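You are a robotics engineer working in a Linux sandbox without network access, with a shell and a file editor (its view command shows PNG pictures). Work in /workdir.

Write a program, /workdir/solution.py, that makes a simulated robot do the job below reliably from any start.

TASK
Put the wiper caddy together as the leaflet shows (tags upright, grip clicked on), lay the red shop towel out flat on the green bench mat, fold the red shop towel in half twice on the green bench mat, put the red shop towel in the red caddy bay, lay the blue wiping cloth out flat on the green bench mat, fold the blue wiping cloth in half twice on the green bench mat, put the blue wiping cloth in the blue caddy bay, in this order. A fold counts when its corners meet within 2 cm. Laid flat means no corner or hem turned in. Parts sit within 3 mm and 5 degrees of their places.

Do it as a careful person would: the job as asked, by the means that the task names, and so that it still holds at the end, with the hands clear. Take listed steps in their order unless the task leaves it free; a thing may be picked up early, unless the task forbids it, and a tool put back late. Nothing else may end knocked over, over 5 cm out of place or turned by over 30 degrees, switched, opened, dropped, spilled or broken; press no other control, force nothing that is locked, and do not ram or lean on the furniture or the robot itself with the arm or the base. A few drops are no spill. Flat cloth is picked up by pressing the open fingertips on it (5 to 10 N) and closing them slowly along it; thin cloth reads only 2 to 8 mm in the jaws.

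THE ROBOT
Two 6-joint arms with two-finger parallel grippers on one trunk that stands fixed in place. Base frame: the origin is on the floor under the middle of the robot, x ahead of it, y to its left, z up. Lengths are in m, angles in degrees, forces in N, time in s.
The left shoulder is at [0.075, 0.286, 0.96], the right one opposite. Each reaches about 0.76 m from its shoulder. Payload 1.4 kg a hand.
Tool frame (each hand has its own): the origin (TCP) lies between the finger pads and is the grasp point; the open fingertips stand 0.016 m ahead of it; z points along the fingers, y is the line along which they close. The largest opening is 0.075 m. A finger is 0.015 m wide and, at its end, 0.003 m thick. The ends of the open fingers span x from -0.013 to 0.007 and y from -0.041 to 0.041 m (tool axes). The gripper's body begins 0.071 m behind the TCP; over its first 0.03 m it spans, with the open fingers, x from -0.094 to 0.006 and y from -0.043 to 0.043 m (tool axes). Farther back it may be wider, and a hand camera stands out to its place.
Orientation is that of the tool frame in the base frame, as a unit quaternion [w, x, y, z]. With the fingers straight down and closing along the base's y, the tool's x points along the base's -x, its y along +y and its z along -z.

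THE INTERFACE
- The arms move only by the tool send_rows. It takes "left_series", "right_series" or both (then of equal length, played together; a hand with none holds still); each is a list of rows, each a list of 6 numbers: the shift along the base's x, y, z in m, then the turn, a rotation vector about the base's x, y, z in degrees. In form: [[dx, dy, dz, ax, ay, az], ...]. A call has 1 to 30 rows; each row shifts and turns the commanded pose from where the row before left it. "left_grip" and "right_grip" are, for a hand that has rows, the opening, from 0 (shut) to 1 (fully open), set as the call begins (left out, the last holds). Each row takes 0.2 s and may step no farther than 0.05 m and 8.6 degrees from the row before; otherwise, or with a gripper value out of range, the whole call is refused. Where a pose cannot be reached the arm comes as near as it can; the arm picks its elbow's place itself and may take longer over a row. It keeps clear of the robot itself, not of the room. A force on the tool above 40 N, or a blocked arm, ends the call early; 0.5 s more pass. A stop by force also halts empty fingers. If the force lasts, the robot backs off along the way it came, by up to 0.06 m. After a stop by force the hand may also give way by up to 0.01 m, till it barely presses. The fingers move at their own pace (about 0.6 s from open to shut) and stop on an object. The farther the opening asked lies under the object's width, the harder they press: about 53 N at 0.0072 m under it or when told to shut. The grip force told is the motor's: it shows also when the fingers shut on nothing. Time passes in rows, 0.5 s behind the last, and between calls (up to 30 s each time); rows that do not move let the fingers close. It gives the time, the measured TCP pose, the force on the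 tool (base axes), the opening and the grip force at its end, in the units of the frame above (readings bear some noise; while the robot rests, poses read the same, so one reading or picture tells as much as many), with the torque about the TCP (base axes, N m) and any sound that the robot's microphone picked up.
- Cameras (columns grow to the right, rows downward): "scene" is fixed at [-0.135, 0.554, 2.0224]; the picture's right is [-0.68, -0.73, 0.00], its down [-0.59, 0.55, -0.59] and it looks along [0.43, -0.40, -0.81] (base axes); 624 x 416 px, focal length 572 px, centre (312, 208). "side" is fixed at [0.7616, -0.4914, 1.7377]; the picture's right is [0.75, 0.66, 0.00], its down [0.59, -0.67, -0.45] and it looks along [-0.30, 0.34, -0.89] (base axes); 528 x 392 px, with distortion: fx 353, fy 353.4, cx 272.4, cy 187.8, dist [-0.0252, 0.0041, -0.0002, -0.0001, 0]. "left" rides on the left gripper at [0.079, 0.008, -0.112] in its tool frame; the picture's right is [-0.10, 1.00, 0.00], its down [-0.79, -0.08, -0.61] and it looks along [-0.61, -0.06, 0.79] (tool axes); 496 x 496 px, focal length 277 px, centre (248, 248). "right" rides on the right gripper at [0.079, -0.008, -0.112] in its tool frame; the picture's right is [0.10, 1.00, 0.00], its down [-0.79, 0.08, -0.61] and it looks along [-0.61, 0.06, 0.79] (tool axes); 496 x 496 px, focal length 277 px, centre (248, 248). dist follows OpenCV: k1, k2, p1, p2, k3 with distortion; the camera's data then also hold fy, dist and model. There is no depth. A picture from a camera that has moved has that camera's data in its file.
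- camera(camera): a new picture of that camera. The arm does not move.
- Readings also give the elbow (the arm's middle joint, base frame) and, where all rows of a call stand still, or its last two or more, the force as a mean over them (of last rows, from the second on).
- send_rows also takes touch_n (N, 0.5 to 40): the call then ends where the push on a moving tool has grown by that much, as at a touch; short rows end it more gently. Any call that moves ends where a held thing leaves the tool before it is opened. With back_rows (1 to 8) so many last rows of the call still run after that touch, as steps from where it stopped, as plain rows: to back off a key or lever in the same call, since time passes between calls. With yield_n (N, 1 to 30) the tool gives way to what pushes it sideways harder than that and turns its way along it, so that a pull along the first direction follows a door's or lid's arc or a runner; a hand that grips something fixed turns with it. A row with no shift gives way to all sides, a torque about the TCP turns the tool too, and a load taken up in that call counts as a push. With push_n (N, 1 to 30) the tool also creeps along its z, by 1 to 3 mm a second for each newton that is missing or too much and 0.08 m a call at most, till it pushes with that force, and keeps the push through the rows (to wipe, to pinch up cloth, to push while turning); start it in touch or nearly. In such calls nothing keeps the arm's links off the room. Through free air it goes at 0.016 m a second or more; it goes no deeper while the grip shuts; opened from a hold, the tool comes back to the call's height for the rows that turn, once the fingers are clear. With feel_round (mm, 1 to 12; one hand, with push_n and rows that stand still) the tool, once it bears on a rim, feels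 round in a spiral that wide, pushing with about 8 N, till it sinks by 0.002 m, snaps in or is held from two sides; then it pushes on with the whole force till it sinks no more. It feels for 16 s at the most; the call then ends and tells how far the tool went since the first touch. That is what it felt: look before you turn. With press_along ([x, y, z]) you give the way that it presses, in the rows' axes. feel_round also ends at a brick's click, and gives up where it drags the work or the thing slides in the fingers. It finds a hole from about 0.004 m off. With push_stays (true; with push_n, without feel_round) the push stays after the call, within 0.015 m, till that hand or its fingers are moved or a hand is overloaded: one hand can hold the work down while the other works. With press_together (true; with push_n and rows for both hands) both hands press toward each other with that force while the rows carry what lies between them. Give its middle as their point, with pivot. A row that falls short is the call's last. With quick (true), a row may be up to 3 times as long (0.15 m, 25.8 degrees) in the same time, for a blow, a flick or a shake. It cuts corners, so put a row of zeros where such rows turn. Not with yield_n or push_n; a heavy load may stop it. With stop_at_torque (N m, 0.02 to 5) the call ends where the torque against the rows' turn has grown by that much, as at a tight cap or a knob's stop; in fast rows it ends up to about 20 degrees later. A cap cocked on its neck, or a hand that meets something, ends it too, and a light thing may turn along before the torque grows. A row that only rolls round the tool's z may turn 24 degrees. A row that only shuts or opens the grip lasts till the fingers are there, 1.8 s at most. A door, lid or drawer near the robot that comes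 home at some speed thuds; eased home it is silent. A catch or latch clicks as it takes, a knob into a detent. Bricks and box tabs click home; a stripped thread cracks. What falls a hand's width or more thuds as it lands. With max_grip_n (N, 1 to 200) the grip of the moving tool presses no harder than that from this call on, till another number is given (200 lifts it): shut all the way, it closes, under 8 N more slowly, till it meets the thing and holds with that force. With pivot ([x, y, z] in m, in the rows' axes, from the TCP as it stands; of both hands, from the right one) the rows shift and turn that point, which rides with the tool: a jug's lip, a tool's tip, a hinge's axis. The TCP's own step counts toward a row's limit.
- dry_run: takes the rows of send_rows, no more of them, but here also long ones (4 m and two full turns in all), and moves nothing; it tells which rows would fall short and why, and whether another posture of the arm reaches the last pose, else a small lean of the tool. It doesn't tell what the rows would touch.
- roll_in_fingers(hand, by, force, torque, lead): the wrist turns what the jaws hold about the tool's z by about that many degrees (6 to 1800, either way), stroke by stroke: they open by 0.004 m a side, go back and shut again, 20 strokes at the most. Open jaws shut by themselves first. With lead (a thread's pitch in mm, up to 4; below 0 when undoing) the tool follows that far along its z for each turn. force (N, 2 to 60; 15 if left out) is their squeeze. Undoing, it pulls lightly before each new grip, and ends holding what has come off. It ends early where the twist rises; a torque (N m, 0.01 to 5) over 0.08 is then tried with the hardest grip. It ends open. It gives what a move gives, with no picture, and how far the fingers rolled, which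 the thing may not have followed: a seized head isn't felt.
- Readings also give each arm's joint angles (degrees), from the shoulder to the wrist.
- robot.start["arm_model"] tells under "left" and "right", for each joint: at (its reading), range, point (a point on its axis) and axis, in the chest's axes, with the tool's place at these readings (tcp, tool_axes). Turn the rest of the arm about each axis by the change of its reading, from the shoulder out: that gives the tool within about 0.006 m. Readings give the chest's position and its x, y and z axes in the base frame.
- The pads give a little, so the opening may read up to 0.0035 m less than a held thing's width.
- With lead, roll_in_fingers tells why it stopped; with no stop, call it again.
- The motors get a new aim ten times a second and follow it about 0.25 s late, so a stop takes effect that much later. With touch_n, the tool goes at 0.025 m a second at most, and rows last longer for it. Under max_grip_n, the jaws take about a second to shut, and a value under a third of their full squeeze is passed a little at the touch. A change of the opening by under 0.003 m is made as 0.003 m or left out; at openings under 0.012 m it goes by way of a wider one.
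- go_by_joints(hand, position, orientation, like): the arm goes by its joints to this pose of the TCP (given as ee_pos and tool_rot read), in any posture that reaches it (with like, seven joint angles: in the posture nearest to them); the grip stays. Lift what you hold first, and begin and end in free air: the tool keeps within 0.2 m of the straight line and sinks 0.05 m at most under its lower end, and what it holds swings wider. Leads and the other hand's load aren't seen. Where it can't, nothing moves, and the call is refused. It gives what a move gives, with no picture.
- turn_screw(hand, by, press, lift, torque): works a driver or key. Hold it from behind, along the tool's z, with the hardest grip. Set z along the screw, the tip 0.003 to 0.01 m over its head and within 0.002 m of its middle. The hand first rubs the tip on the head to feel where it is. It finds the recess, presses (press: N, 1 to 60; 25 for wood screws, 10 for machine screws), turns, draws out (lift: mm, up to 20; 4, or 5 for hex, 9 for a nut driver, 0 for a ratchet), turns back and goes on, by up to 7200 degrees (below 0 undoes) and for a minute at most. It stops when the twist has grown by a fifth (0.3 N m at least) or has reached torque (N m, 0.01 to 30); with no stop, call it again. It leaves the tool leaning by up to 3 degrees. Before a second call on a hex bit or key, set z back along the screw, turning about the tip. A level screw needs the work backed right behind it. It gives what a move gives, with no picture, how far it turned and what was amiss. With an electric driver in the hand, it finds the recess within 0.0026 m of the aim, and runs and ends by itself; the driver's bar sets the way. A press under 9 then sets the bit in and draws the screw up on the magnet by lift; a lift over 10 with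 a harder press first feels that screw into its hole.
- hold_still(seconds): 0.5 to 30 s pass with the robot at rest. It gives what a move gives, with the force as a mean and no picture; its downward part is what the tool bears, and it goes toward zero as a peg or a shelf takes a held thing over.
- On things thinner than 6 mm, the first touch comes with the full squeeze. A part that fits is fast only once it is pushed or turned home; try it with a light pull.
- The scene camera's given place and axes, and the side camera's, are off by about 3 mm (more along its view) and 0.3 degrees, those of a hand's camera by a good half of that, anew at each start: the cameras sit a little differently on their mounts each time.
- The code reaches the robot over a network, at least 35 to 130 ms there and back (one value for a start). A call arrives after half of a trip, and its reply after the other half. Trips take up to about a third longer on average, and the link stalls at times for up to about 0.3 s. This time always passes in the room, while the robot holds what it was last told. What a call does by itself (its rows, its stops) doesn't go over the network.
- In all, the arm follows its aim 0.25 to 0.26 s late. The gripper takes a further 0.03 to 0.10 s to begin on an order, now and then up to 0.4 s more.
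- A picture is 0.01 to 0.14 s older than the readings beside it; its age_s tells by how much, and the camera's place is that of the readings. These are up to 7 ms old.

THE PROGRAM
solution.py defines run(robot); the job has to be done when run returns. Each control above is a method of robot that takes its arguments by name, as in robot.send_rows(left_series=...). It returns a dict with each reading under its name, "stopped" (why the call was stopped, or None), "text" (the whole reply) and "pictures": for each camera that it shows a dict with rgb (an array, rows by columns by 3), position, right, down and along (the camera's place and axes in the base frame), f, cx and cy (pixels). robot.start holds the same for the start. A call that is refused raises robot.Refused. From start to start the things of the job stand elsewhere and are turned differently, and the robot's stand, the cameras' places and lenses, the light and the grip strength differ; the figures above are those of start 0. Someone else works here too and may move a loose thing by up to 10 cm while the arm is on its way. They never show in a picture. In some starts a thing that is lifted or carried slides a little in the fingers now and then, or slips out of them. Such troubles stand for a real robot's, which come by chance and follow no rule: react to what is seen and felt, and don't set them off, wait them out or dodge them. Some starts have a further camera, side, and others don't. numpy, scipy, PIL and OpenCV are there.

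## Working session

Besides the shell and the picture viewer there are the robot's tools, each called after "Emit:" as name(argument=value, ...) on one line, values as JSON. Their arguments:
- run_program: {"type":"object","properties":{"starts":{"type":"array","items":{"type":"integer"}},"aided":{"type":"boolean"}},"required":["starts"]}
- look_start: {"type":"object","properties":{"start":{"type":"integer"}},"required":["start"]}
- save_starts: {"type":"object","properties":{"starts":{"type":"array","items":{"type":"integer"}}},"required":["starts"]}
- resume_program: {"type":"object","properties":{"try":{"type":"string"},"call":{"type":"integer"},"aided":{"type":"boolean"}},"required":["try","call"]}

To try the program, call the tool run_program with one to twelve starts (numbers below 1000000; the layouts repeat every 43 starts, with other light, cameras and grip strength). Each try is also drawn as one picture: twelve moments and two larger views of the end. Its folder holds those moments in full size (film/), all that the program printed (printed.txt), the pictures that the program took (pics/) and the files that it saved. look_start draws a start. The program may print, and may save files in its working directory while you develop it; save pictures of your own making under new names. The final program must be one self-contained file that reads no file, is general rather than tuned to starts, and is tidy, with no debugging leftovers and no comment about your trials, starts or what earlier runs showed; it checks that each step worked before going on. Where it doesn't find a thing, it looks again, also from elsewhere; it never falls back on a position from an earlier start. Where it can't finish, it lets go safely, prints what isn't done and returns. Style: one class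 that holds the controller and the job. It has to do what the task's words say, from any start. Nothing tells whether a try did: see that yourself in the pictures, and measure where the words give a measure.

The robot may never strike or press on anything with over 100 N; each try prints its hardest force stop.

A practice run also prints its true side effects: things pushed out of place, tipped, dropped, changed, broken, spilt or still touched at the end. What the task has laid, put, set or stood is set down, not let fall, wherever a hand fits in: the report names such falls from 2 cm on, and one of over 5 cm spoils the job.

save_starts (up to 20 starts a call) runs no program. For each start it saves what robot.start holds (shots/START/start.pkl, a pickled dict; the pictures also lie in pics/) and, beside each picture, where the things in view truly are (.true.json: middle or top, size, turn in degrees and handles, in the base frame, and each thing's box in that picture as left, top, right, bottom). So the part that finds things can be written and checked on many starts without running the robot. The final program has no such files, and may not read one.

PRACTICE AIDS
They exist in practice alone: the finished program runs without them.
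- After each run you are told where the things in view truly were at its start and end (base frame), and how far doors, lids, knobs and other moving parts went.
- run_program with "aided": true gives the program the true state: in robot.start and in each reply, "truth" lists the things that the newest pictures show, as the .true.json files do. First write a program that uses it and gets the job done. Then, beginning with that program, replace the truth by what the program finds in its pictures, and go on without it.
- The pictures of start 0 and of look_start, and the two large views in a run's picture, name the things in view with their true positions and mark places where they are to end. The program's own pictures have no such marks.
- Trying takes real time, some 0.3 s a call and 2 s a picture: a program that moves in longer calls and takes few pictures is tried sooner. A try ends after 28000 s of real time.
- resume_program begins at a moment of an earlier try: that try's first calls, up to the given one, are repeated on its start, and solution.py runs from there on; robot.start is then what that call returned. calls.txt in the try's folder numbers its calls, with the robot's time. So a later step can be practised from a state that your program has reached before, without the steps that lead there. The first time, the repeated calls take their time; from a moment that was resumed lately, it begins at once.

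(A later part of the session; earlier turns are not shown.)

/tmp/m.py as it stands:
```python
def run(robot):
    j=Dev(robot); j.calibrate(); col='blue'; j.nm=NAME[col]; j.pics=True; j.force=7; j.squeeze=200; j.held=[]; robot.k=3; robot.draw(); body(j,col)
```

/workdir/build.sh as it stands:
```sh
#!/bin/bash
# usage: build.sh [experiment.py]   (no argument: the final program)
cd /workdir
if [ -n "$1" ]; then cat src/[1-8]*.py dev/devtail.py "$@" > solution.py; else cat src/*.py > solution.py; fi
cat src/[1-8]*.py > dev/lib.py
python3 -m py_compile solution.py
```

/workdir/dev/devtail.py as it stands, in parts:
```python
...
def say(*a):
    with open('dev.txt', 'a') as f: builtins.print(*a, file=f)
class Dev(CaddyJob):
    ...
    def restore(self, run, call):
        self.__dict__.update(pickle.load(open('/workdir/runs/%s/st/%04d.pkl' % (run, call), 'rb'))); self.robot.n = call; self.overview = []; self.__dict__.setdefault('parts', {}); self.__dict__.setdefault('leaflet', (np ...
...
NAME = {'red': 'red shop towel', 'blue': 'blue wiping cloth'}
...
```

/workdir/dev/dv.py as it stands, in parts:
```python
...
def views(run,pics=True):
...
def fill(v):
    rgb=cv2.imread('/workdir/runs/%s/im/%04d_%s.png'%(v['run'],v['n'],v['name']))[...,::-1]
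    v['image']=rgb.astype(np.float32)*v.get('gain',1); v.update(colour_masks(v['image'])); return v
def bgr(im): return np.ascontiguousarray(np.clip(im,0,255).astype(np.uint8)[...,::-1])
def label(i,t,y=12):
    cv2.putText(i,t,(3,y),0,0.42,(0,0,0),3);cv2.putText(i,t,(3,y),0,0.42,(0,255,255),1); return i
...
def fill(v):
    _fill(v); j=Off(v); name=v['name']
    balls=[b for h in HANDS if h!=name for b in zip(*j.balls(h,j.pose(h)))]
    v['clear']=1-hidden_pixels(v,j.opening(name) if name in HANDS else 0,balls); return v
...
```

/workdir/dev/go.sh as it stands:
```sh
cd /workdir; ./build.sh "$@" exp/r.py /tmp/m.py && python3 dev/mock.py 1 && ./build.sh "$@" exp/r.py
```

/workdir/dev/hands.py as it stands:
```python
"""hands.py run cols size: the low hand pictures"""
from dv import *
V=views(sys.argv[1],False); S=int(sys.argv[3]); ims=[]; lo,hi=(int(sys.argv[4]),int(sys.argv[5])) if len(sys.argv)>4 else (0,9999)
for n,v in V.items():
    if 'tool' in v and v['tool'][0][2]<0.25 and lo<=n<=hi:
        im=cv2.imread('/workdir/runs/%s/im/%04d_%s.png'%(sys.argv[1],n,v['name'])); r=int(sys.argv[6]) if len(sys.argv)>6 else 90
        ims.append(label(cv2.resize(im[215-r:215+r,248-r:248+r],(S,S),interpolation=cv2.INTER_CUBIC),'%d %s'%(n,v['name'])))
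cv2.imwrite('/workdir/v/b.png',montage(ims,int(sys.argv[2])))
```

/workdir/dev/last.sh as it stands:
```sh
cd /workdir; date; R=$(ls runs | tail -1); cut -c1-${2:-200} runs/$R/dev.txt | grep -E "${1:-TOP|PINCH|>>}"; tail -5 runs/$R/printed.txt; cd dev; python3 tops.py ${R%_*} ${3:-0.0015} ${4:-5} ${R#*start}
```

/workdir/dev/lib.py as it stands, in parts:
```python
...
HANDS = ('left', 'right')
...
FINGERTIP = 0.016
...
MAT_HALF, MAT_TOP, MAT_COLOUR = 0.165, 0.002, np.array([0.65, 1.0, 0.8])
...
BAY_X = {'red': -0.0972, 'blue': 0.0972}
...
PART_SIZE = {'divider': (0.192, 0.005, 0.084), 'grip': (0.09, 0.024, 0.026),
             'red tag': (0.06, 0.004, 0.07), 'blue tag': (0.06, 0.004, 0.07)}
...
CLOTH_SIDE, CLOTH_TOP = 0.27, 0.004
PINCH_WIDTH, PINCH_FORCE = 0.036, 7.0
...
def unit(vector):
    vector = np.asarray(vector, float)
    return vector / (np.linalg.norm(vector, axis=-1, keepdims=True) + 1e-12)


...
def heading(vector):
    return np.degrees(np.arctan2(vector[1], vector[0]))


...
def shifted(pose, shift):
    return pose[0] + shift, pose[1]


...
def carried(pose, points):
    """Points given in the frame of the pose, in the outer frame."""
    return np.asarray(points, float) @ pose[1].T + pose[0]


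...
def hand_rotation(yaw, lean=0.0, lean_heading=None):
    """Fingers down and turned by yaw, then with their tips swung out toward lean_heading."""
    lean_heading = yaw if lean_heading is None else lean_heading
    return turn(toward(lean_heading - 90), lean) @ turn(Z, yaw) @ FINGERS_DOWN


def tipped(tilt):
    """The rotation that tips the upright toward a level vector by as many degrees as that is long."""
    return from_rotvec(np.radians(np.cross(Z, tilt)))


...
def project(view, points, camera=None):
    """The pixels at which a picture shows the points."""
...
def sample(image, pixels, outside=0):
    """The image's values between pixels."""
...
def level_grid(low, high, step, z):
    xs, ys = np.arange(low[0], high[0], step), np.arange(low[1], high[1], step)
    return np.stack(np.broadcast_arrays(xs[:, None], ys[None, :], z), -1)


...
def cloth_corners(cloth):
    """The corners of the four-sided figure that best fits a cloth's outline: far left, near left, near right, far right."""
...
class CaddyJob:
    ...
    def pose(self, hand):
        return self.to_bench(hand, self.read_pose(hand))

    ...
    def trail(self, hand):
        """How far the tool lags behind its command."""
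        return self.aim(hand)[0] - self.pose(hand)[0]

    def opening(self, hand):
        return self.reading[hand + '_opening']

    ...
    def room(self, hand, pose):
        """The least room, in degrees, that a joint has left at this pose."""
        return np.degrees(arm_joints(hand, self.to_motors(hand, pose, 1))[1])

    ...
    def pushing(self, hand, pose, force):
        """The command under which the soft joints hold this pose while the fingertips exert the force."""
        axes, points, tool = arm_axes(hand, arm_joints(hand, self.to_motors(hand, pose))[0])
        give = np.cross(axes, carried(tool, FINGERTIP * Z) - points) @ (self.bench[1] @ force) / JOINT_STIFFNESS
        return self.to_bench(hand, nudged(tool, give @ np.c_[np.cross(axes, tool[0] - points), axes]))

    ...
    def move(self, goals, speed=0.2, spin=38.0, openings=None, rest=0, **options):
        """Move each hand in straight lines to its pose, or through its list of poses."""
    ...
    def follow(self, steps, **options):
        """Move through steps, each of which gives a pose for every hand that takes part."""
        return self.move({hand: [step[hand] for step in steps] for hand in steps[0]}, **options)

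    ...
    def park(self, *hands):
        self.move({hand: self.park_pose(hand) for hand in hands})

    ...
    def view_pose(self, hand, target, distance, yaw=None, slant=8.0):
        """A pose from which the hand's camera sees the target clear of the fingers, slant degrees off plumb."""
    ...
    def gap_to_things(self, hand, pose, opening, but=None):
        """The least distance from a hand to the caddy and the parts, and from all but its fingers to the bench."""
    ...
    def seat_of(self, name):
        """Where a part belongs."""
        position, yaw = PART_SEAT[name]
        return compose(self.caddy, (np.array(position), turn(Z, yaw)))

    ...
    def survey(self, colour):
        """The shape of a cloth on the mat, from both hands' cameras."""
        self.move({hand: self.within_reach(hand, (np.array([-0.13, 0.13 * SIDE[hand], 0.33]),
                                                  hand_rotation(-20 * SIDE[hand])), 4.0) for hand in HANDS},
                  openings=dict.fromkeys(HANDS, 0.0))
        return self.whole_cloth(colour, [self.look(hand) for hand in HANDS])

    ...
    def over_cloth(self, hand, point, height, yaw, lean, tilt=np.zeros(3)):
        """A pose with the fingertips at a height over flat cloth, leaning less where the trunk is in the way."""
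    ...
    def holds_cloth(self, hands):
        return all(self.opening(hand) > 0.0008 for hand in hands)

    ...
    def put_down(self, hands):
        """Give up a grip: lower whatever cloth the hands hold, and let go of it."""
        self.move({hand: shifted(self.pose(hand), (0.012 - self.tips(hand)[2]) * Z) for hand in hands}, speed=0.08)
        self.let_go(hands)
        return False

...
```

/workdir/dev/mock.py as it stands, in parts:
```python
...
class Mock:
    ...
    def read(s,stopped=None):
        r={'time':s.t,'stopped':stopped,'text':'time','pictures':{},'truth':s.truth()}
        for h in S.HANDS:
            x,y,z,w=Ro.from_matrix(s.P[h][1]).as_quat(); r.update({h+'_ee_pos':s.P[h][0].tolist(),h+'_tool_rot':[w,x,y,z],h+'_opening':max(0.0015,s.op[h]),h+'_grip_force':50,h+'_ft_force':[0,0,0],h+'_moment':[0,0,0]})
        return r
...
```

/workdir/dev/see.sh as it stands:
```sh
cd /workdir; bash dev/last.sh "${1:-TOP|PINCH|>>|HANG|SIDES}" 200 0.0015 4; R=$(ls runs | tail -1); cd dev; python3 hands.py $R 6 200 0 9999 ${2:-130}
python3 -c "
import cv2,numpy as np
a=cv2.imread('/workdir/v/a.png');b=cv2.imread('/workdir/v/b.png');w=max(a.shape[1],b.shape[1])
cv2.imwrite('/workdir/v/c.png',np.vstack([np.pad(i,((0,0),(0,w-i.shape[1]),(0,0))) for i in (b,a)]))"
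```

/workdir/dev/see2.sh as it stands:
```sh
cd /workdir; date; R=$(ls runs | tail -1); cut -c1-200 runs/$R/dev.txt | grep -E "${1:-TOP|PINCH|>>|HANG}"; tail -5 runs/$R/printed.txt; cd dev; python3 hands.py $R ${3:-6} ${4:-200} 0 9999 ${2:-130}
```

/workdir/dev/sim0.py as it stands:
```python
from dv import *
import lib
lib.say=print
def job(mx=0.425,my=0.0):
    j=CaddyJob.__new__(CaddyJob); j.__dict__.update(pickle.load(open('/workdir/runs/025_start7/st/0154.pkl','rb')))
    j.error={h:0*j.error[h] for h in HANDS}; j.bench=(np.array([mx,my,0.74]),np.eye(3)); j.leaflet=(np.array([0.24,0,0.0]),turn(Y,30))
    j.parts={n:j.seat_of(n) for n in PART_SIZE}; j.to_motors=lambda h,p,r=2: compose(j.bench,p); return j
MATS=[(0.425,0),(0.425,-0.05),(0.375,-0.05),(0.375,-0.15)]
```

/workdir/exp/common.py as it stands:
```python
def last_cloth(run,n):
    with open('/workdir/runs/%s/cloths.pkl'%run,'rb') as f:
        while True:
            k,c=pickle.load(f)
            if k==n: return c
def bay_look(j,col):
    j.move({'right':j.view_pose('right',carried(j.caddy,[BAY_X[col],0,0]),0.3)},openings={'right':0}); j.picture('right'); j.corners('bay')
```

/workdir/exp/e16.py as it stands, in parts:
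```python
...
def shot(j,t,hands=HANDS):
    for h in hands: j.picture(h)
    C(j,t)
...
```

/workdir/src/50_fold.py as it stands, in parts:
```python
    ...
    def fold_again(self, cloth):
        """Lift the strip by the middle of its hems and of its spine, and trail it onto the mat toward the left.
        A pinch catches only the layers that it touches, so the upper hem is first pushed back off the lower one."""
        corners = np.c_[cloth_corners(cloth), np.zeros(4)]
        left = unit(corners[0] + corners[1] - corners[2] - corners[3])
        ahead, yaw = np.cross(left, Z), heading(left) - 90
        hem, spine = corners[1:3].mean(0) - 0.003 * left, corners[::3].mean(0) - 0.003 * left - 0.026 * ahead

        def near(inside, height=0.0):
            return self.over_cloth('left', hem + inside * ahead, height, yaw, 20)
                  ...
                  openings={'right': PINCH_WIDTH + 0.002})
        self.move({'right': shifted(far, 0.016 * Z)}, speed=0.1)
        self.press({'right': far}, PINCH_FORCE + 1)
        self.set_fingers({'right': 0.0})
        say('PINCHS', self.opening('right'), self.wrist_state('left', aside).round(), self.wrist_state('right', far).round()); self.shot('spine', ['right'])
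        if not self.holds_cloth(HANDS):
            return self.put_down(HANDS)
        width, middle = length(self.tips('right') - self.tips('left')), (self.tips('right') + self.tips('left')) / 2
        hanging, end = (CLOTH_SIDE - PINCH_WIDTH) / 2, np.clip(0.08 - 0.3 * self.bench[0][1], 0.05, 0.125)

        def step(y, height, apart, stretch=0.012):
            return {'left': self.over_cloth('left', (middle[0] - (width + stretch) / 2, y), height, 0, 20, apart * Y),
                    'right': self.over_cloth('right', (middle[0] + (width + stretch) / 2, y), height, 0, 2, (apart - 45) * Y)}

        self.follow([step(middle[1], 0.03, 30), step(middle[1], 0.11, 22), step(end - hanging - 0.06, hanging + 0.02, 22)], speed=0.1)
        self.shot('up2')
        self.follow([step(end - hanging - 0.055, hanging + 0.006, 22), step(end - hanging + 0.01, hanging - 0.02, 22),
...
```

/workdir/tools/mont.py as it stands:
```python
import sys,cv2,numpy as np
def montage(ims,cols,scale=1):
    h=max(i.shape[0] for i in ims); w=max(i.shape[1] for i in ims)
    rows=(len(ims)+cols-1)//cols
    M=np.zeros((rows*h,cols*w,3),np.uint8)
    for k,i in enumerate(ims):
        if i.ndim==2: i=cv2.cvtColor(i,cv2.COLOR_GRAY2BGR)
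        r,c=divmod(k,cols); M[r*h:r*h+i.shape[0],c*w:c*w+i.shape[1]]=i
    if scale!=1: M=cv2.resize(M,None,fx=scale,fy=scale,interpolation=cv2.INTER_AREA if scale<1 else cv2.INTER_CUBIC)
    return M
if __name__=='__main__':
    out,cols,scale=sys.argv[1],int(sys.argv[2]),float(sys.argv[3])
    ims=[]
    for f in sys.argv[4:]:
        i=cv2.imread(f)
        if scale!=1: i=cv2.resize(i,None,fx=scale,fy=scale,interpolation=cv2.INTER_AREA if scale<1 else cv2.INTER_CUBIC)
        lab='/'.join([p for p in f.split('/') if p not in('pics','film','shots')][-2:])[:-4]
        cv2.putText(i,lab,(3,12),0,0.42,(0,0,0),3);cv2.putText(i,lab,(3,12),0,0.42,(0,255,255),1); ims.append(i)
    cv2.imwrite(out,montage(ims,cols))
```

View /workdir/v/b.png

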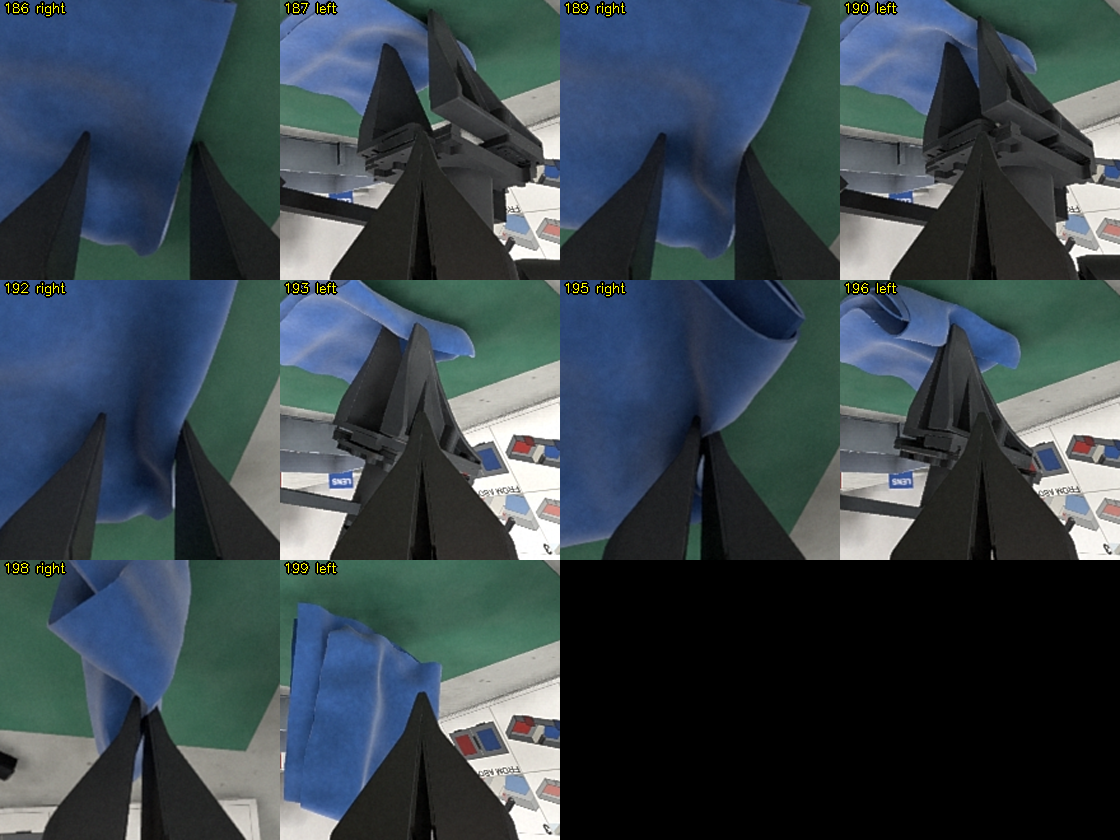

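```bash
cd /workdir && cat > exp/e20.py <<'E'
def scoop(j,cloth,tilt=60,W=0.045,depth=0.025,force=1.5,hold=False,speed=0.05,finish=True):
    corners = np.c_[cloth_corners(cloth), np.zeros(4)]
    inw = unit(corners[2] + corners[3] - corners[0] - corners[1]); e=corners[:2].mean(0); h='left'; o='right'
    def P(s,z,t,w):
        R=tipped(-t*inw)@hand_rotation(heading(inw)+90); up=R[:,1]*np.sign(R[:,1]@(inw+Z))
        return e+s*inw+(MAT_TOP+z)*Z+(w/2+0.003)*up-0.018*R[:,2],R
    def st(t):
        R=j.pose(h)[1]; up=R[:,1]*np.sign(R[:,1]@(inw+Z)); p=carried(j.pose(h),0.018*Z)-e-(j.opening(h)/2+0.003)*up
        say('PINCHE',t,'op %.1f/%.0f lower %.1f z %.1f'%(1000*j.opening(h),j.reading[h+'_grip_force'],1000*p@inw,1000*p[2]),j.room(h,j.pose(h))); j.shot(t,[h,o])
    j.move({o:j.view_pose(o,e+0.01*Z,0.26,20,58)})
    j.move({h:[P(-0.015,0.08,tilt,W),P(-0.015,0.008,tilt,W)]},openings={h:W}); trail=j.trail(h)
    j.move({h:[shifted(j.pushing(h,P(-0.015,0,tilt,W),-force*Z),trail),shifted(j.pushing(h,P(depth,0,tilt,W),force*(inw-Z)),trail)]},speed=speed); st('in')
    j.move({h:shifted(P(depth,0.012,tilt-5,W),trail)},speed=0.05)
    j.move({h:shifted(P(depth,0.025,45,0),trail)},speed=0.05,openings={h:0},rest=1); st('shut')
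    j.move({h:[P(depth+0.02,0.08,20,0),P(depth+0.04,0.15,0,0)]},speed=0.1); st('hang')
E
cat > exp/r.py <<'E'
def run(robot):
    j=Dev(robot); j.restore('034_start7',182); col='blue'; j.nm=NAME[col]; j.pics=True
    body(j,col)
def body(j,col):
    scoop(j,last_cloth('034_start7',182))
E
bash dev/go.sh exp/common.py exp/e20.py
```

```text
ok sim 45 real 5
```

Emit:
resume_program(try="034_start7", call=182, aided=true)

```text
start 7: the program ran to its end; ended at 280 s after 12 calls; force stops 1, the hardest at 40 N; side effects: wp blue is still touched; picture: runs/037_start7/film.png
truly, at the start (base frame, m): divider middle [0.351, -0.49, 0.788], turned 21.0 degrees; red tag middle [0.528, -0.46, 0.781], turned 5.0 degrees; blue tag middle [0.703, -0.456, 0.781], turned 9.0 degrees; carry grip middle [0.621, -0.136, 0.753], turned 57.0 degrees; red shop towel middle [0.363, 0.343, 0.758], its own corners [[0.408, 0.37, 0.741], [0.451, 0.326, 0.757], [0.299, 0.359, 0.741], [0.326, 0.429, 0.741]], 27% lying open; green bench mat top [0.425, 0.0, 0.742], turned -90.0 degrees; red caddy bay top [0.368, -0.305, 0.744], turned -90.0 degrees; blue wiping cloth middle [0.582, 0.264, 0.755], its own corners [[0.496, 0.277, 0.741], [0.548, 0.169, 0.744], [0.567, 0.173, 0.761], [0.603, 0.39, 0.741]], 26% lying open; blue caddy bay top [0.562, -0.305, 0.744], turned -90.0 degrees; divider stand middle [0.351, -0.49, 0.753], turned 21.0 degrees; wiper caddy middle [0.465, -0.301, 0.765], turned -90.0 degrees; first tag stand middle [0.528, -0.46, 0.753], turned 5.0 degrees
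truly, at the end (base frame, m): divider middle [0.351, -0.49, 0.788], turned 21.0 degrees; red tag middle [0.528, -0.46, 0.781], turned 5.0 degrees; blue tag middle [0.703, -0.456, 0.781], turned 9.0 degrees; carry grip middle [0.621, -0.136, 0.753], turned 57.0 degrees; red shop towel middle [0.363, 0.343, 0.758], its own corners [[0.408, 0.37, 0.741], [0.451, 0.326, 0.757], [0.299, 0.359, 0.741], [0.326, 0.429, 0.741]], 27% lying open; green bench mat top [0.425, 0.0, 0.742], turned -90.0 degrees; red caddy bay top [0.368, -0.305, 0.744], turned -90.0 degrees; blue wiping cloth middle [0.396, 0.034, 0.828], its own corners [[0.342, 0.047, 0.752], [0.332, 0.03, 0.757], [0.343, 0.025, 0.763], [0.358, 0.038, 0.778]], 11% lying open; blue caddy bay top [0.562, -0.305, 0.744], turned -90.0 degrees; wiper caddy middle [0.465, -0.301, 0.765], turned -90.0 degrees; leaflet middle [0.813, 0.021, 0.873], turned -78.0 degrees
```

```bash
bash /workdir/dev/see2.sh "" 110 3 300
```

```text
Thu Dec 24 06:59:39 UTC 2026
185 scoop 7r 2s t=274 | l [-16.9, 110.9, 36.7] e[6.3, 29.6, 6.2] F[-0.2, -0.3, 0.2] op 45.2/0  STOP stopped in row 7 (left hand): the force on the tool passed its limit at 40 N (the readings are from 
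    >> ['stopped in row 7 (left hand): the force on the tool passed its limit at 40 N (the readings are from after the stop); the commanded pose is now the measured one']
PINCHE in op 45.2/0 lower -3.4 z 5.5 30.86627999343094
HANG in [[-93, -32, 3], [-94, -34, 5], [-89, -30, 7], [-64, -15, 5]] [ 3.  6.  7. 29. 34. 36.]
PINCHE shut op 2.7/53 lower 24.4 z 24.8 45.23230638323734
HANG shut [[-93, -33, 3], [-94, -35, 5], [-90, -32, 7], [-64, -15, 5]] [ 3.  5.  5. 31. 34. 36.]
PINCHE hang op 2.7/52 lower 36.1 z 144.5 12.573875755061161
HANG hang [[-83, 57, 13], [-90, 42, 16], [-79, 36, 21], [-65, 48, 37]] [13. 17. 23. 24. 31. 33.]
```

View /workdir/v/b.png

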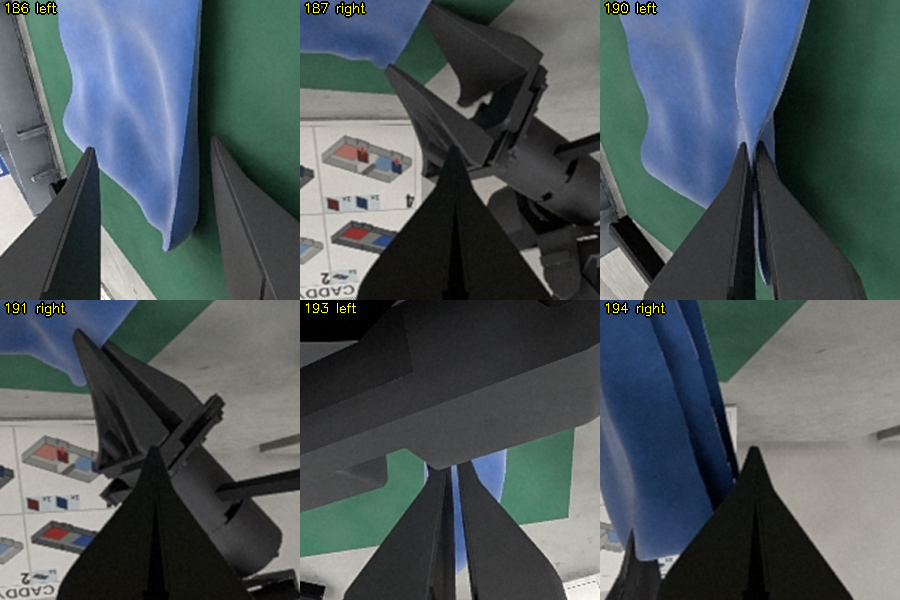

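```bash
cd /workdir && python3 - <<'E'
p='src/50_fold.py'; s=open(p).read()
a=s.index("        hanging, end = (CLOTH_SIDE - PINCH_WIDTH) / 2, np.clip(0.08")
s=s[:a]+'''        hanging, end = (CLOTH_SIDE - PINCH_WIDTH) / 2, 0.015

        def step(along, height, tilt, stretch=0.012):
            return {'left': self.over_cloth('left', (middle[0] - (width + stretch) / 2, end - along), height, 0, 20, (45 - tilt) * Y),
                    'right': self.over_cloth('right', (middle[0] + (width + stretch) / 2, end - along), height, 0, 2, -tilt * Y)}

        self.follow([step(end - middle[1], 0.03, 15), step(end - middle[1], 0.11, 23), step(-hanging - 0.05, hanging + 0.02, 30)], speed=0.1)
        self.shot('up2')
        self.follow([step(-hanging - 0.045, hanging + 0.006, 30), step(0.015 - hanging, hanging - 0.02, 30),
                     step(-0.03, 0.03, 42), step(0, 0.008, 42)], speed=0.1)
        held = self.holds_cloth(HANDS)
        self.follow([step(0, 0.011, 42, 0)], openings=dict.fromkeys(HANDS, 0.02), rest=1)
        self.follow([step(0.025, 0.025, 42, 0), step(0.025, 0.1, 30, 0)], speed=0.1)
        return held

    def scoop(self, cloth):
        """Slide a finger of the right hand under the spine of the folded cloth and grip all its layers."""
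        corners = np.c_[cloth_corners(cloth), np.full(4, MAT_TOP)]
        spine, left = corners[2:].mean(0), unit(corners[0] + corners[1] - corners[2] - corners[3])

        def blade(inside, height, tilt, opening=0.045):
            rotation = tipped(-tilt * left) @ hand_rotation(heading(left) - 90)
            return spine + inside * left + height * Z + rotation @ [0, opening / 2 + 0.003, -FINGERTIP - 0.002], rotation

        tilt = next((tilt for tilt in range(60, 38, -3) if self.room('right', blade(-0.007, 0, tilt)) > 2
                     and self.gap_to_things('right', blade(-0.007, 0, tilt), 0.045) > 0.004), None)
        if tilt is None:
            return False
        self.park('left')
        self.move({'right': [blade(-0.007, 0.09, tilt), blade(-0.007, 0.008, tilt)]}, openings={'right': 0.045}, max_grip_n=200)
        trail = self.trail('right')
        self.move({'right': shifted(blade(-0.007, -0.003, tilt), trail)}, speed=0.03)
        off = self.pose('right')[0] - blade(-0.007, 0, tilt)[0]
        say('PINCH scoop', tilt, trail, off); self.shot('scoop', ['right'])
        trail[2] += off[2]
        self.move({'right': [shifted(blade(0.004, 0.002, tilt), trail), shifted(blade(0.026, 0.011, tilt - 4), trail)]}, speed=0.05)
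        self.shot('in', ['right'])
        self.move({'right': shifted(blade(0.028, 0.025, min(tilt, 45), 0.0), trail)}, speed=0.05, openings={'right': 0.0}, rest=1)
        say('PINCHE', self.opening('right')); self.shot('shut', ['right'])
        if not self.holds_cloth(['right']):
            return self.put_down(['right'])
        self.move({'right': [blade(0.05, 0.08, 25, 0.0), blade(0.07, 0.16, 10, 0.0), blade(0.0, 0.25, 0, 0.0)]}, speed=0.14)
        return True

    def stow(self, cloth):
        """Carry the folded cloth by its spine, and trail it into its bay over the caddy's far wall."""
        if not self.scoop(cloth):
            return False

        def step(y, height, tilt=0):
            point = carried(self.caddy, [BAY_X[cloth['colour']] - 0.003, y, 0])
            return {'right': self.over_cloth('right', point, height, heading(self.caddy[1][:, 0]), 0, tilt * self.caddy[1][:, 1])}

        self.follow([step(0.06, 0.25), step(-0.135, 0.23), step(-0.135, 0.16)], speed=0.15)
        self.shot('over', ['right', 'scene'])
        self.follow([step(-0.085, 0.145, 10), step(-0.03, 0.115, 25)], speed=0.08)
        self.shot('rim', ['right', 'scene'])
        self.follow([step(0.005, 0.06, 25), step(0.035, 0.03, 12), step(0.055, 0.014, 0)], speed=0.08)
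        self.shot('down', ['right', 'scene'])
        held = self.holds_cloth(['right'])
        self.follow([step(0.055, 0.016)], openings={'right': 0.022}, rest=1)
        self.follow([step(0.052, 0.04), step(0.04, 0.16)], speed=0.1)
        return held
'''
s=s.replace("and trail it onto the mat toward the left.","and trail it onto the mat toward the right.")
open(p,'w').write(s)
E
cat > exp/r.py <<'E'
def run(robot):
    j=Dev(robot); j.restore('031_start7',152); col='blue'; j.nm=NAME[col]; j.pics=True
    body(j,col)
def body(j,col):
    j.parts={n:j.seat_of(n) for n in PART_SIZE}
    j.fold_again(last_cloth('031_start7',152)); j.stow(j.survey(col)); bay_look(j,col)
E
bash dev/go.sh exp/common.py; cat > dev/t24.py <<'E'
from sim0 import *
for m in MATS:
    j=job(*m); print(m)
    x=0.40-m[0]
    for y in (-0.015,0,0.015):
        o=[]
        for t in (60,57,54,51,48):
            R=tipped(-t*Y)@hand_rotation(0); P=np.array([x,y-0.007,0.002])+R@[0,0.0255,-0.018],R
            o.append('%d:%.0f/%.0f'%(t,j.room('right',P),1000*j.gap_to_things('right',P,0.045)))
        print('  ',y,o)
    for col in BAY_X:
      for lean in (0,8,16):
        o=[]
        for y,z,t in ((0.06,0.25,0),(-0.135,0.23,0),(-0.135,0.16,0),(-0.085,0.145,10),(-0.03,0.115,25),(0.005,0.06,25),(0.035,0.03,12),(0.055,0.014,0)):
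            P=j.over_cloth('right',carried(j.caddy,[BAY_X[col]-0.003,y,0]),z,0,lean,t*Y); o.append('%.0f/%.0f'%(np.degrees(np.arcsin(P[1][0,2])),1000*j.gap_to_things('right',P,0.022)))
        print('  ',col,lean,o)
E
cd dev; python3 t24.py
```

```text
ok sim 67 real 6
(0.425, 0)
   -0.015 ['60:33/18', '57:36/26', '54:39/35', '51:42/44', '48:45/54']
   0 ['60:34/31', '57:37/39', '54:40/48', '51:42/57', '48:45/66']
   0.015 ['60:35/45', '57:38/53', '54:41/61', '51:43/66', '48:46/71']
   red 0 ['0/164', '0/164', '0/114', '0/90', '0/57', '0/9', '0/-4', '0/-1']
   red 8 ['8/164', '8/164', '8/114', '8/96', '8/66', '8/23', '8/10', '8/3']
   red 16 ['16/164', '16/164', '16/115', '16/99', '16/74', '16/36', '16/21', '16/10']
   blue 0 ['24/164', '23/164', '17/112', '12/94', '9/80', '7/49', '6/22', '6/12']
   blue 8 ['24/164', '25/164', '18/113', '12/95', '10/80', '8/48', '8/22', '8/11']
   blue 16 ['24/164', '26/164', '18/115', '16/95', '16/78', '16/46', '16/21', '16/10']
(0.425, -0.05)
   -0.015 ['60:30/18', '57:33/26', '54:36/35', '51:39/44', '48:42/54']
   0 ['60:31/31', '57:34/39', '54:37/48', '51:40/57', '48:43/66']
   0.015 ['60:32/45', '57:35/53', '54:38/61', '51:41/66', '48:44/71']
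   red 0 ['0/164', '0/164', '0/114', '0/90', '0/57', '0/9', '0/-4', '0/-1']
   red 8 ['8/164', '8/164', '8/114', '8/96', '8/66', '8/23', '8/10', '8/3']
   red 16 ['16/164', '16/164', '16/115', '16/99', '16/74', '16/36', '16/21', '16/10']
   blue 0 ['24/164', '26/164', '19/111', '13/94', '7/80', '5/48', '6/22', '4/11']
   blue 8 ['24/164', '27/164', '19/113', '14/95', '8/79', '8/48', '8/22', '8/11']
   blue 16 ['24/164', '27/164', '22/114', '16/95', '16/78', '16/46', '16/21', '16/10']
(0.375, -0.05)
   -0.015 ['60:30/24', '57:33/32', '54:36/40', '51:39/49', '48:42/57']
   0 ['60:31/36', '57:34/44', '54:37/52', '51:40/61', '48:43/69']
   0.015 ['60:32/49', '57:35/57', '54:38/62', '51:41/66', '48:44/71']
   red 0 ['0/164', '0/164', '0/114', '0/90', '0/57', '0/9', '0/-4', '0/-1']
   red 8 ['8/164', '8/164', '8/114', '8/96', '8/66', '8/23', '8/10', '8/3']
   red 16 ['16/164', '16/164', '16/115', '16/99', '16/74', '11/28', '11/15', '11/7']
   blue 0 ['14/164', '17/164', '9/113', '2/94', '0/79', '0/48', '0/22', '0/11']
   blue 8 ['14/164', '17/164', '10/114', '8/94', '8/79', '8/48', '8/22', '8/11']
   blue 16 ['16/164', '20/164', '16/115', '16/95', '16/78', '16/46', '16/21', '16/10']
(0.375, -0.15)
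   -0.015 ['60:28/-0', '57:31/12', '54:34/24', '51:37/36', '48:40/47']
   0 ['60:28/15', '57:31/27', '54:34/38', '51:37/50', '48:40/61']
   0.015 ['60:28/31', '57:31/43', '54:34/54', '51:37/65', '48:40/71']
   red 0 ['0/164', '1/164', '0/114', '0/90', '0/57', '0/9', '0/-4', '0/-1']
   red 8 ['8/164', '8/164', '8/114', '8/96', '8/66', '8/23', '8/10', '8/3']
   red 16 ['16/164', '16/164', '16/115', '16/99', '16/74', '11/28', '11/15', '11/7']
   blue 0 ['16/164', '22/164', '17/111', '7/94', '0/79', '0/48', '0/22', '0/11']
   blue 8 ['16/164', '25/164', '18/112', '10/94', '8/79', '8/48', '8/22', '8/11']
   blue 16 ['16/164', '28/164', '21/114', '16/95', '16/78', '16/46', '16/21', '16/10']
```

Emit:
resume_program(try="031_start7", call=152, aided=true)

```text
start 7: the program ran to its end; ended at 292 s after 44 calls; force stops 0; side effects: none; picture: runs/038_start7/film.png
truly, at the start (base frame, m): divider middle [0.351, -0.49, 0.788], turned 21.0 degrees; red tag middle [0.528, -0.46, 0.781], turned 5.0 degrees; blue tag middle [0.703, -0.456, 0.781], turned 9.0 degrees; carry grip middle [0.621, -0.136, 0.753], turned 57.0 degrees; red shop towel middle [0.363, 0.343, 0.758], its own corners [[0.408, 0.37, 0.741], [0.451, 0.326, 0.757], [0.299, 0.359, 0.741], [0.326, 0.429, 0.741]], 27% lying open; green bench mat top [0.425, 0.0, 0.742], turned -90.0 degrees; red caddy bay top [0.368, -0.305, 0.744], turned -90.0 degrees; blue wiping cloth middle [0.582, 0.264, 0.755], its own corners [[0.496, 0.277, 0.741], [0.548, 0.169, 0.744], [0.567, 0.173, 0.761], [0.603, 0.39, 0.741]], 26% lying open; blue caddy bay top [0.562, -0.305, 0.744], turned -90.0 degrees; divider stand middle [0.351, -0.49, 0.753], turned 21.0 degrees; wiper caddy middle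 [0.465, -0.301, 0.765], turned -90.0 degrees; first tag stand middle [0.528, -0.46, 0.753], turned 5.0 degrees
truly, at the end (base frame, m): divider middle [0.351, -0.49, 0.788], turned 21.0 degrees; red tag middle [0.528, -0.46, 0.781], turned 5.0 degrees; blue tag middle [0.703, -0.456, 0.781], turned 9.0 degrees; carry grip middle [0.621, -0.136, 0.753], turned 57.0 degrees; red shop towel middle [0.363, 0.343, 0.758], its own corners [[0.408, 0.37, 0.741], [0.451, 0.326, 0.757], [0.299, 0.359, 0.741], [0.326, 0.429, 0.741]], 27% lying open; green bench mat top [0.425, 0.0, 0.742], turned -90.0 degrees; red caddy bay top [0.368, -0.305, 0.744], turned -90.0 degrees; blue wiping cloth middle [0.572, -0.322, 0.757], its own corners [[0.648, -0.401, 0.747], [0.621, -0.374, 0.781], [0.493, -0.371, 0.745], [0.535, -0.298, 0.758]], 27% lying open; blue caddy bay top [0.562, -0.305, 0.744], turned -90.0 degrees; wiper caddy middle [0.465, -0.301, 0.765], turned -90.0 degrees; first tag stand middle [0.528, -0.46, 0.753], turned 5.0 degrees; second tag stand middle [0.703, -0.456, 0.753], turned 9.0 degrees; divider stand middle [0.351, -0.49, 0.753], turned 21.0 degrees; leaflet middle [0.813, 0.021, 0.873], turned -78.0 degrees
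```

```bash
bash /workdir/dev/see.sh "" 150
```

```text
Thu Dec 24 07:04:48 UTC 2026
PINCHH 0.002
HANG hem [[-95, 154, 3], [-91, -124, 8], [-103, -103, 3], [-93, 140, 5]] [ 14.  25. 243. 257. 264. 278.]
PINCHS 0.0083 [-47. -24.   0.  10.] [  0. -10.   0.   1.]
HANG spine [[-94, 146, 3], [-91, -125, 6], [-99, -106, 3], [-96, 120, 3]] [ 21.  26. 226. 245. 252. 271.]
HANG up2 [[-43, 129, 3], [1, 89, 3], [-86, 163, 19], [-73, 185, 26]] [ 26.  57.  59.  68. 115. 123.]
TOP 174 blue 0.0210 0.27 [[186, 129, 139, 142], [19, 6, 5, 7], 14] t=265
HANG top [[-40, 133, 3], [1, 89, 3], [-85, 125, 3], [-86, 133, 3]] [ 8. 46. 46. 60. 93. 97.]
PINCH scoop 60 [ 0.0005 -0.002  -0.0002] [0.0012 0.0006 0.0005]
HANG scoop [[-40, 133, 3], [1, 89, 3], [-85, 125, 3], [-87, 132, 3]] [ 7. 46. 47. 60. 93. 98.]
HANG in [[-40, 133, 3], [1, 89, 3], [-85, 125, 3], [-87, 132, 3]] [ 7. 46. 47. 60. 93. 98.]
PINCHE 0.0022
HANG shut [[-40, 133, 3], [1, 89, 3], [-87, 122, 3], [-86, 124, 3]] [ 2. 47. 48. 60. 94. 94.]
HANG over [[211, -401, 23], [159, -452, 2], [113, -479, 73], [83, -408, 58]] [ 76.  79.  89. 104. 133. 135.]
HANG rim [[226, -401, 27], [216, -459, 6], [62, -421, 29], [98, -318, 6]] [ 62. 112. 154. 160. 165. 184.]
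HANG down [[223, -401, 7], [195, -374, 42], [69, -370, 5], [110, -298, 18]] [ 52.  84. 117. 131. 153. 157.]
HANG bay [[223, -401, 7], [196, -374, 41], [68, -371, 5], [110, -298, 18]] [ 51.  85. 117. 133. 153. 158.]
```

View /workdir/v/c.png

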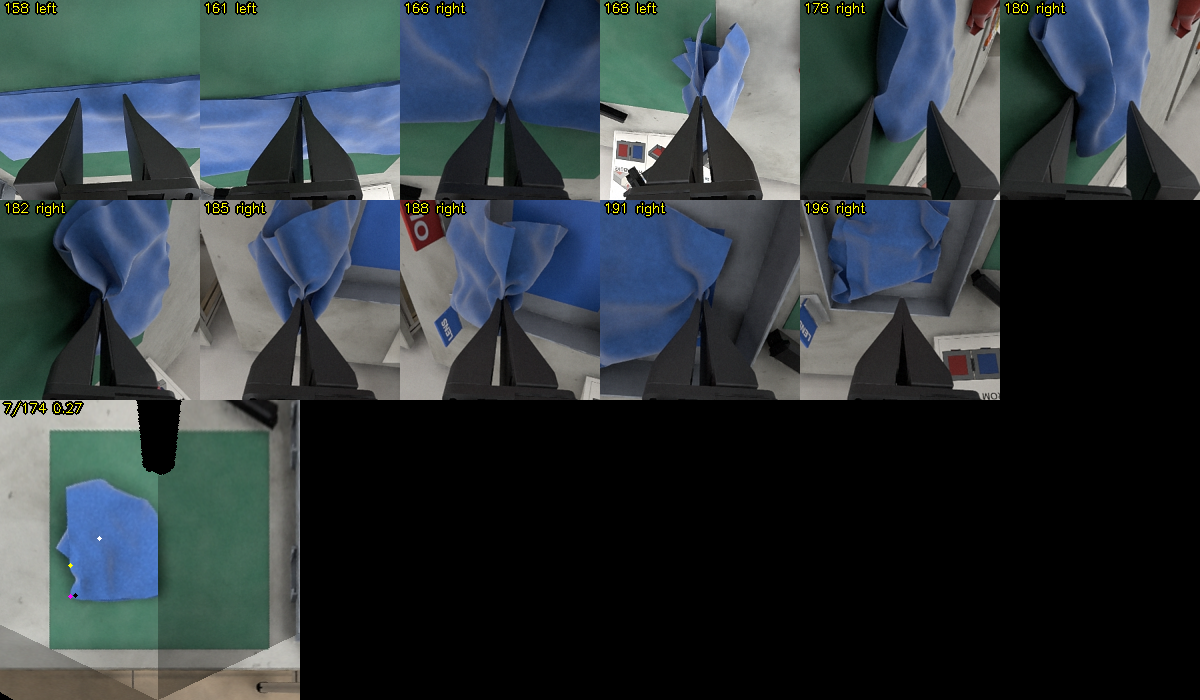

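```bash
cd /workdir; for r in 033 034 038; do echo $r; head -14 runs/${r}_start7/dev.txt | cut -c1-170 | grep -v HANG; done; cd dev; cat > t25.py <<'E'
from dv import *
ims=[]
for run,n in (('034_start7',157),('034_start7',159),('038_start7',158)):
    V=views(run,False); v=fill(V[n]); G=level_grid((-0.125,-0.06),(-0.05,0.09),0.00025,0.004)[::-1,::-1]
    ims.append(label(bgr(sample(v['image'],project(v,G))),run+' %d'%n))
cv2.imwrite('/workdir/v/a.png',montage(ims,2))
E
python3 t25.py
```

```text
033
153 park 8r 2s t=228 | r [-168.9, -436.9, 249.8] e[0.3, 0.7, -0.2] F[-0.7, -0.2, -0.3] op 0.0/40  
154 hover 10r 2s t=231 | l [-81.3, 14.6, 38.4] e[1.8, 0.0, 2.8] F[-0.4, 0.1, 0.3] op 34.0/0 {'max_grip_n': 200} 
155 press 5r 3s t=232 | l [-82.6, 14.0, 23.5] e[6.9, -5.1, 10.5] F[0.0, -0.5, 5.5] op 34.0/0  
156 fold2m 3r 4s t=234 | l [-72.2, 13.4, 23.9] e[-3.7, -2.9, 8.2] F[-1.4, -0.6, 2.5] op 34.0/0  
158 fold2m 4r 3s t=235 | l [-90.4, 17.3, 31.3] e[0.8, 1.4, -1.9] F[0.2, -0.7, 0.3] op 34.0/0  
PINCH hem [-0.5  0.  -0.5  0.   0.5]
160 press 7r 5s t=237 | l [-92.7, 14.3, 21.9] e[14.9, -14.3, 17.3] F[0.1, 0.8, 7.1] op 34.0/0  
162 fold2m 1r 24s t=243 | l [-92.3, 13.7, 22.0] e[15.2, -14.9, 17.3] F[0.6, 0.4, 6.8] op 4.0/11  
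PINCHH 0.004
PINCH room 45 20 0 [ 1. -4.  0.  1.]
164 fold2m 16r 17s t=247 | l [-89.9, 22.7, 25.5] e[2.6, -1.7, 4.6] F[-0.4, 1.2, 1.5] op 3.5/9 | r [48.5, -33.6, 51.2] e[0.4, 0.4, 0.9] F[-2.7, -2.4, -0.3] op 38.0/0  
034
153 park 8r 2s t=228 | r [-168.9, -436.9, 249.8] e[0.3, 0.7, -0.2] F[-0.7, -0.2, -0.3] op 0.0/40  
154 hover 10r 2s t=231 | l [-81.3, 10.6, 38.6] e[1.7, -1.0, 3.0] F[0.7, -0.9, -0.2] op 34.0/0 {'max_grip_n': 200} 
155 press 5r 4s t=233 | l [-82.9, 11.8, 23.3] e[6.5, -5.4, 10.5] F[-0.3, -0.1, 6.3] op 34.0/0  
156 fold2m 3r 4s t=234 | l [-73.8, 12.1, 24.3] e[-5.5, -2.2, 8.6] F[-1.0, 0.8, 2.1] op 34.0/0  
158 fold2m 4r 4s t=235 | l [-90.4, 13.8, 31.6] e[0.8, 0.9, -1.6] F[1.9, -0.9, -1.4] op 34.0/0  
PINCH hem [-1.  -0.5 -0.5 -0.5  0. ]
160 press 7r 5s t=237 | l [-93.0, 12.4, 21.9] e[15.0, -13.8, 17.7] F[0.7, 1.1, 6.1] op 34.0/0  
162 fold2m 1r 19s t=243 | l [-92.6, 10.6, 22.1] e[15.2, -15.5, 17.9] F[-0.7, 0.2, 7.3] op 5.0/15  
PINCHH 0.005
PINCH room 45 20 0 [ 0. -2.  0.  1.]
164 fold2m 16r 17s t=247 | l [-90.2, 20.7, 24.7] e[2.9, -0.7, 3.8] F[-0.5, 0.4, 1.2] op 4.5/13 | r [33.0, -36.9, 50.6] e[-0.1, 0.3, 0.2] F[-2.7, -1.3, 0.0] op 38.0/0  
038
153 park 8r 2s t=228 | r [-169.5, -437.0, 249.7] e[-0.4, 0.6, -0.3] F[0.0, -0.1, -0.1] op 0.0/39  
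154 hover 10r 3s t=231 | l [-80.9, 11.6, 38.5] e[2.1, -0.0, 2.9] F[0.5, 1.1, 0.5] op 34.0/0 {'max_grip_n': 200} 
155 press 5r 4s t=232 | l [-82.9, 11.0, 23.7] e[6.9, -5.2, 10.8] F[-0.1, 0.0, 4.9] op 34.0/0  
156 fold_again 3r 5s t=234 | l [-76.2, 11.5, 23.7] e[-7.6, -1.9, 7.9] F[-3.5, 0.1, 6.0] op 34.0/0  
157 fold_again 3r 4s t=235 | l [-90.5, 14.5, 32.9] e[0.7, 1.7, -0.3] F[1.1, -0.2, -1.0] op 34.0/0  
159 press 7r 6s t=237 | l [-92.1, 10.9, 22.6] e[15.8, -14.5, 19.8] F[0.8, 0.6, 7.8] op 34.0/0  
160 fold_again 1r 7s t=238 | l [-92.4, 17.5, 22.8] e[15.4, -7.7, 19.7] F[0.2, 1.3, 8.8] op 2.0/53  
PINCHH 0.002
162 fold_again 17r 16s t=243 | l [-87.6, 20.0, 27.2] e[5.3, -2.2, 7.5] F[-0.3, 2.1, 1.3] op 2.0/54 | r [30.9, -37.6, 52.5] e[0.2, -0.5, 1.4] F[-2.5, -2.7, 0.4] op 38.0/0 
163 fold_again 3r 3s t=244 | r [15.1, 14.3, 38.1] e[1.0, 1.1, 1.2] F[-2.1, -2.7, -0.6] op 38.0/0  
164 press 8r 6s t=246 | r [14.5, 14.1, 21.1] e[16.9, 15.4, 30.8] F[-1.9, -0.2, 8.4] op 38.0/0  
165 fold_again 1r 17s t=252 | r [13.6, 7.5, 20.4] e[16.2, 8.7, 29.9] F[-0.3, -0.5, 9.6] op 8.3/8  
PINCHS 0.0083 [-47. -24.   0.  10.] [  0. -10.   0.   1.]
```

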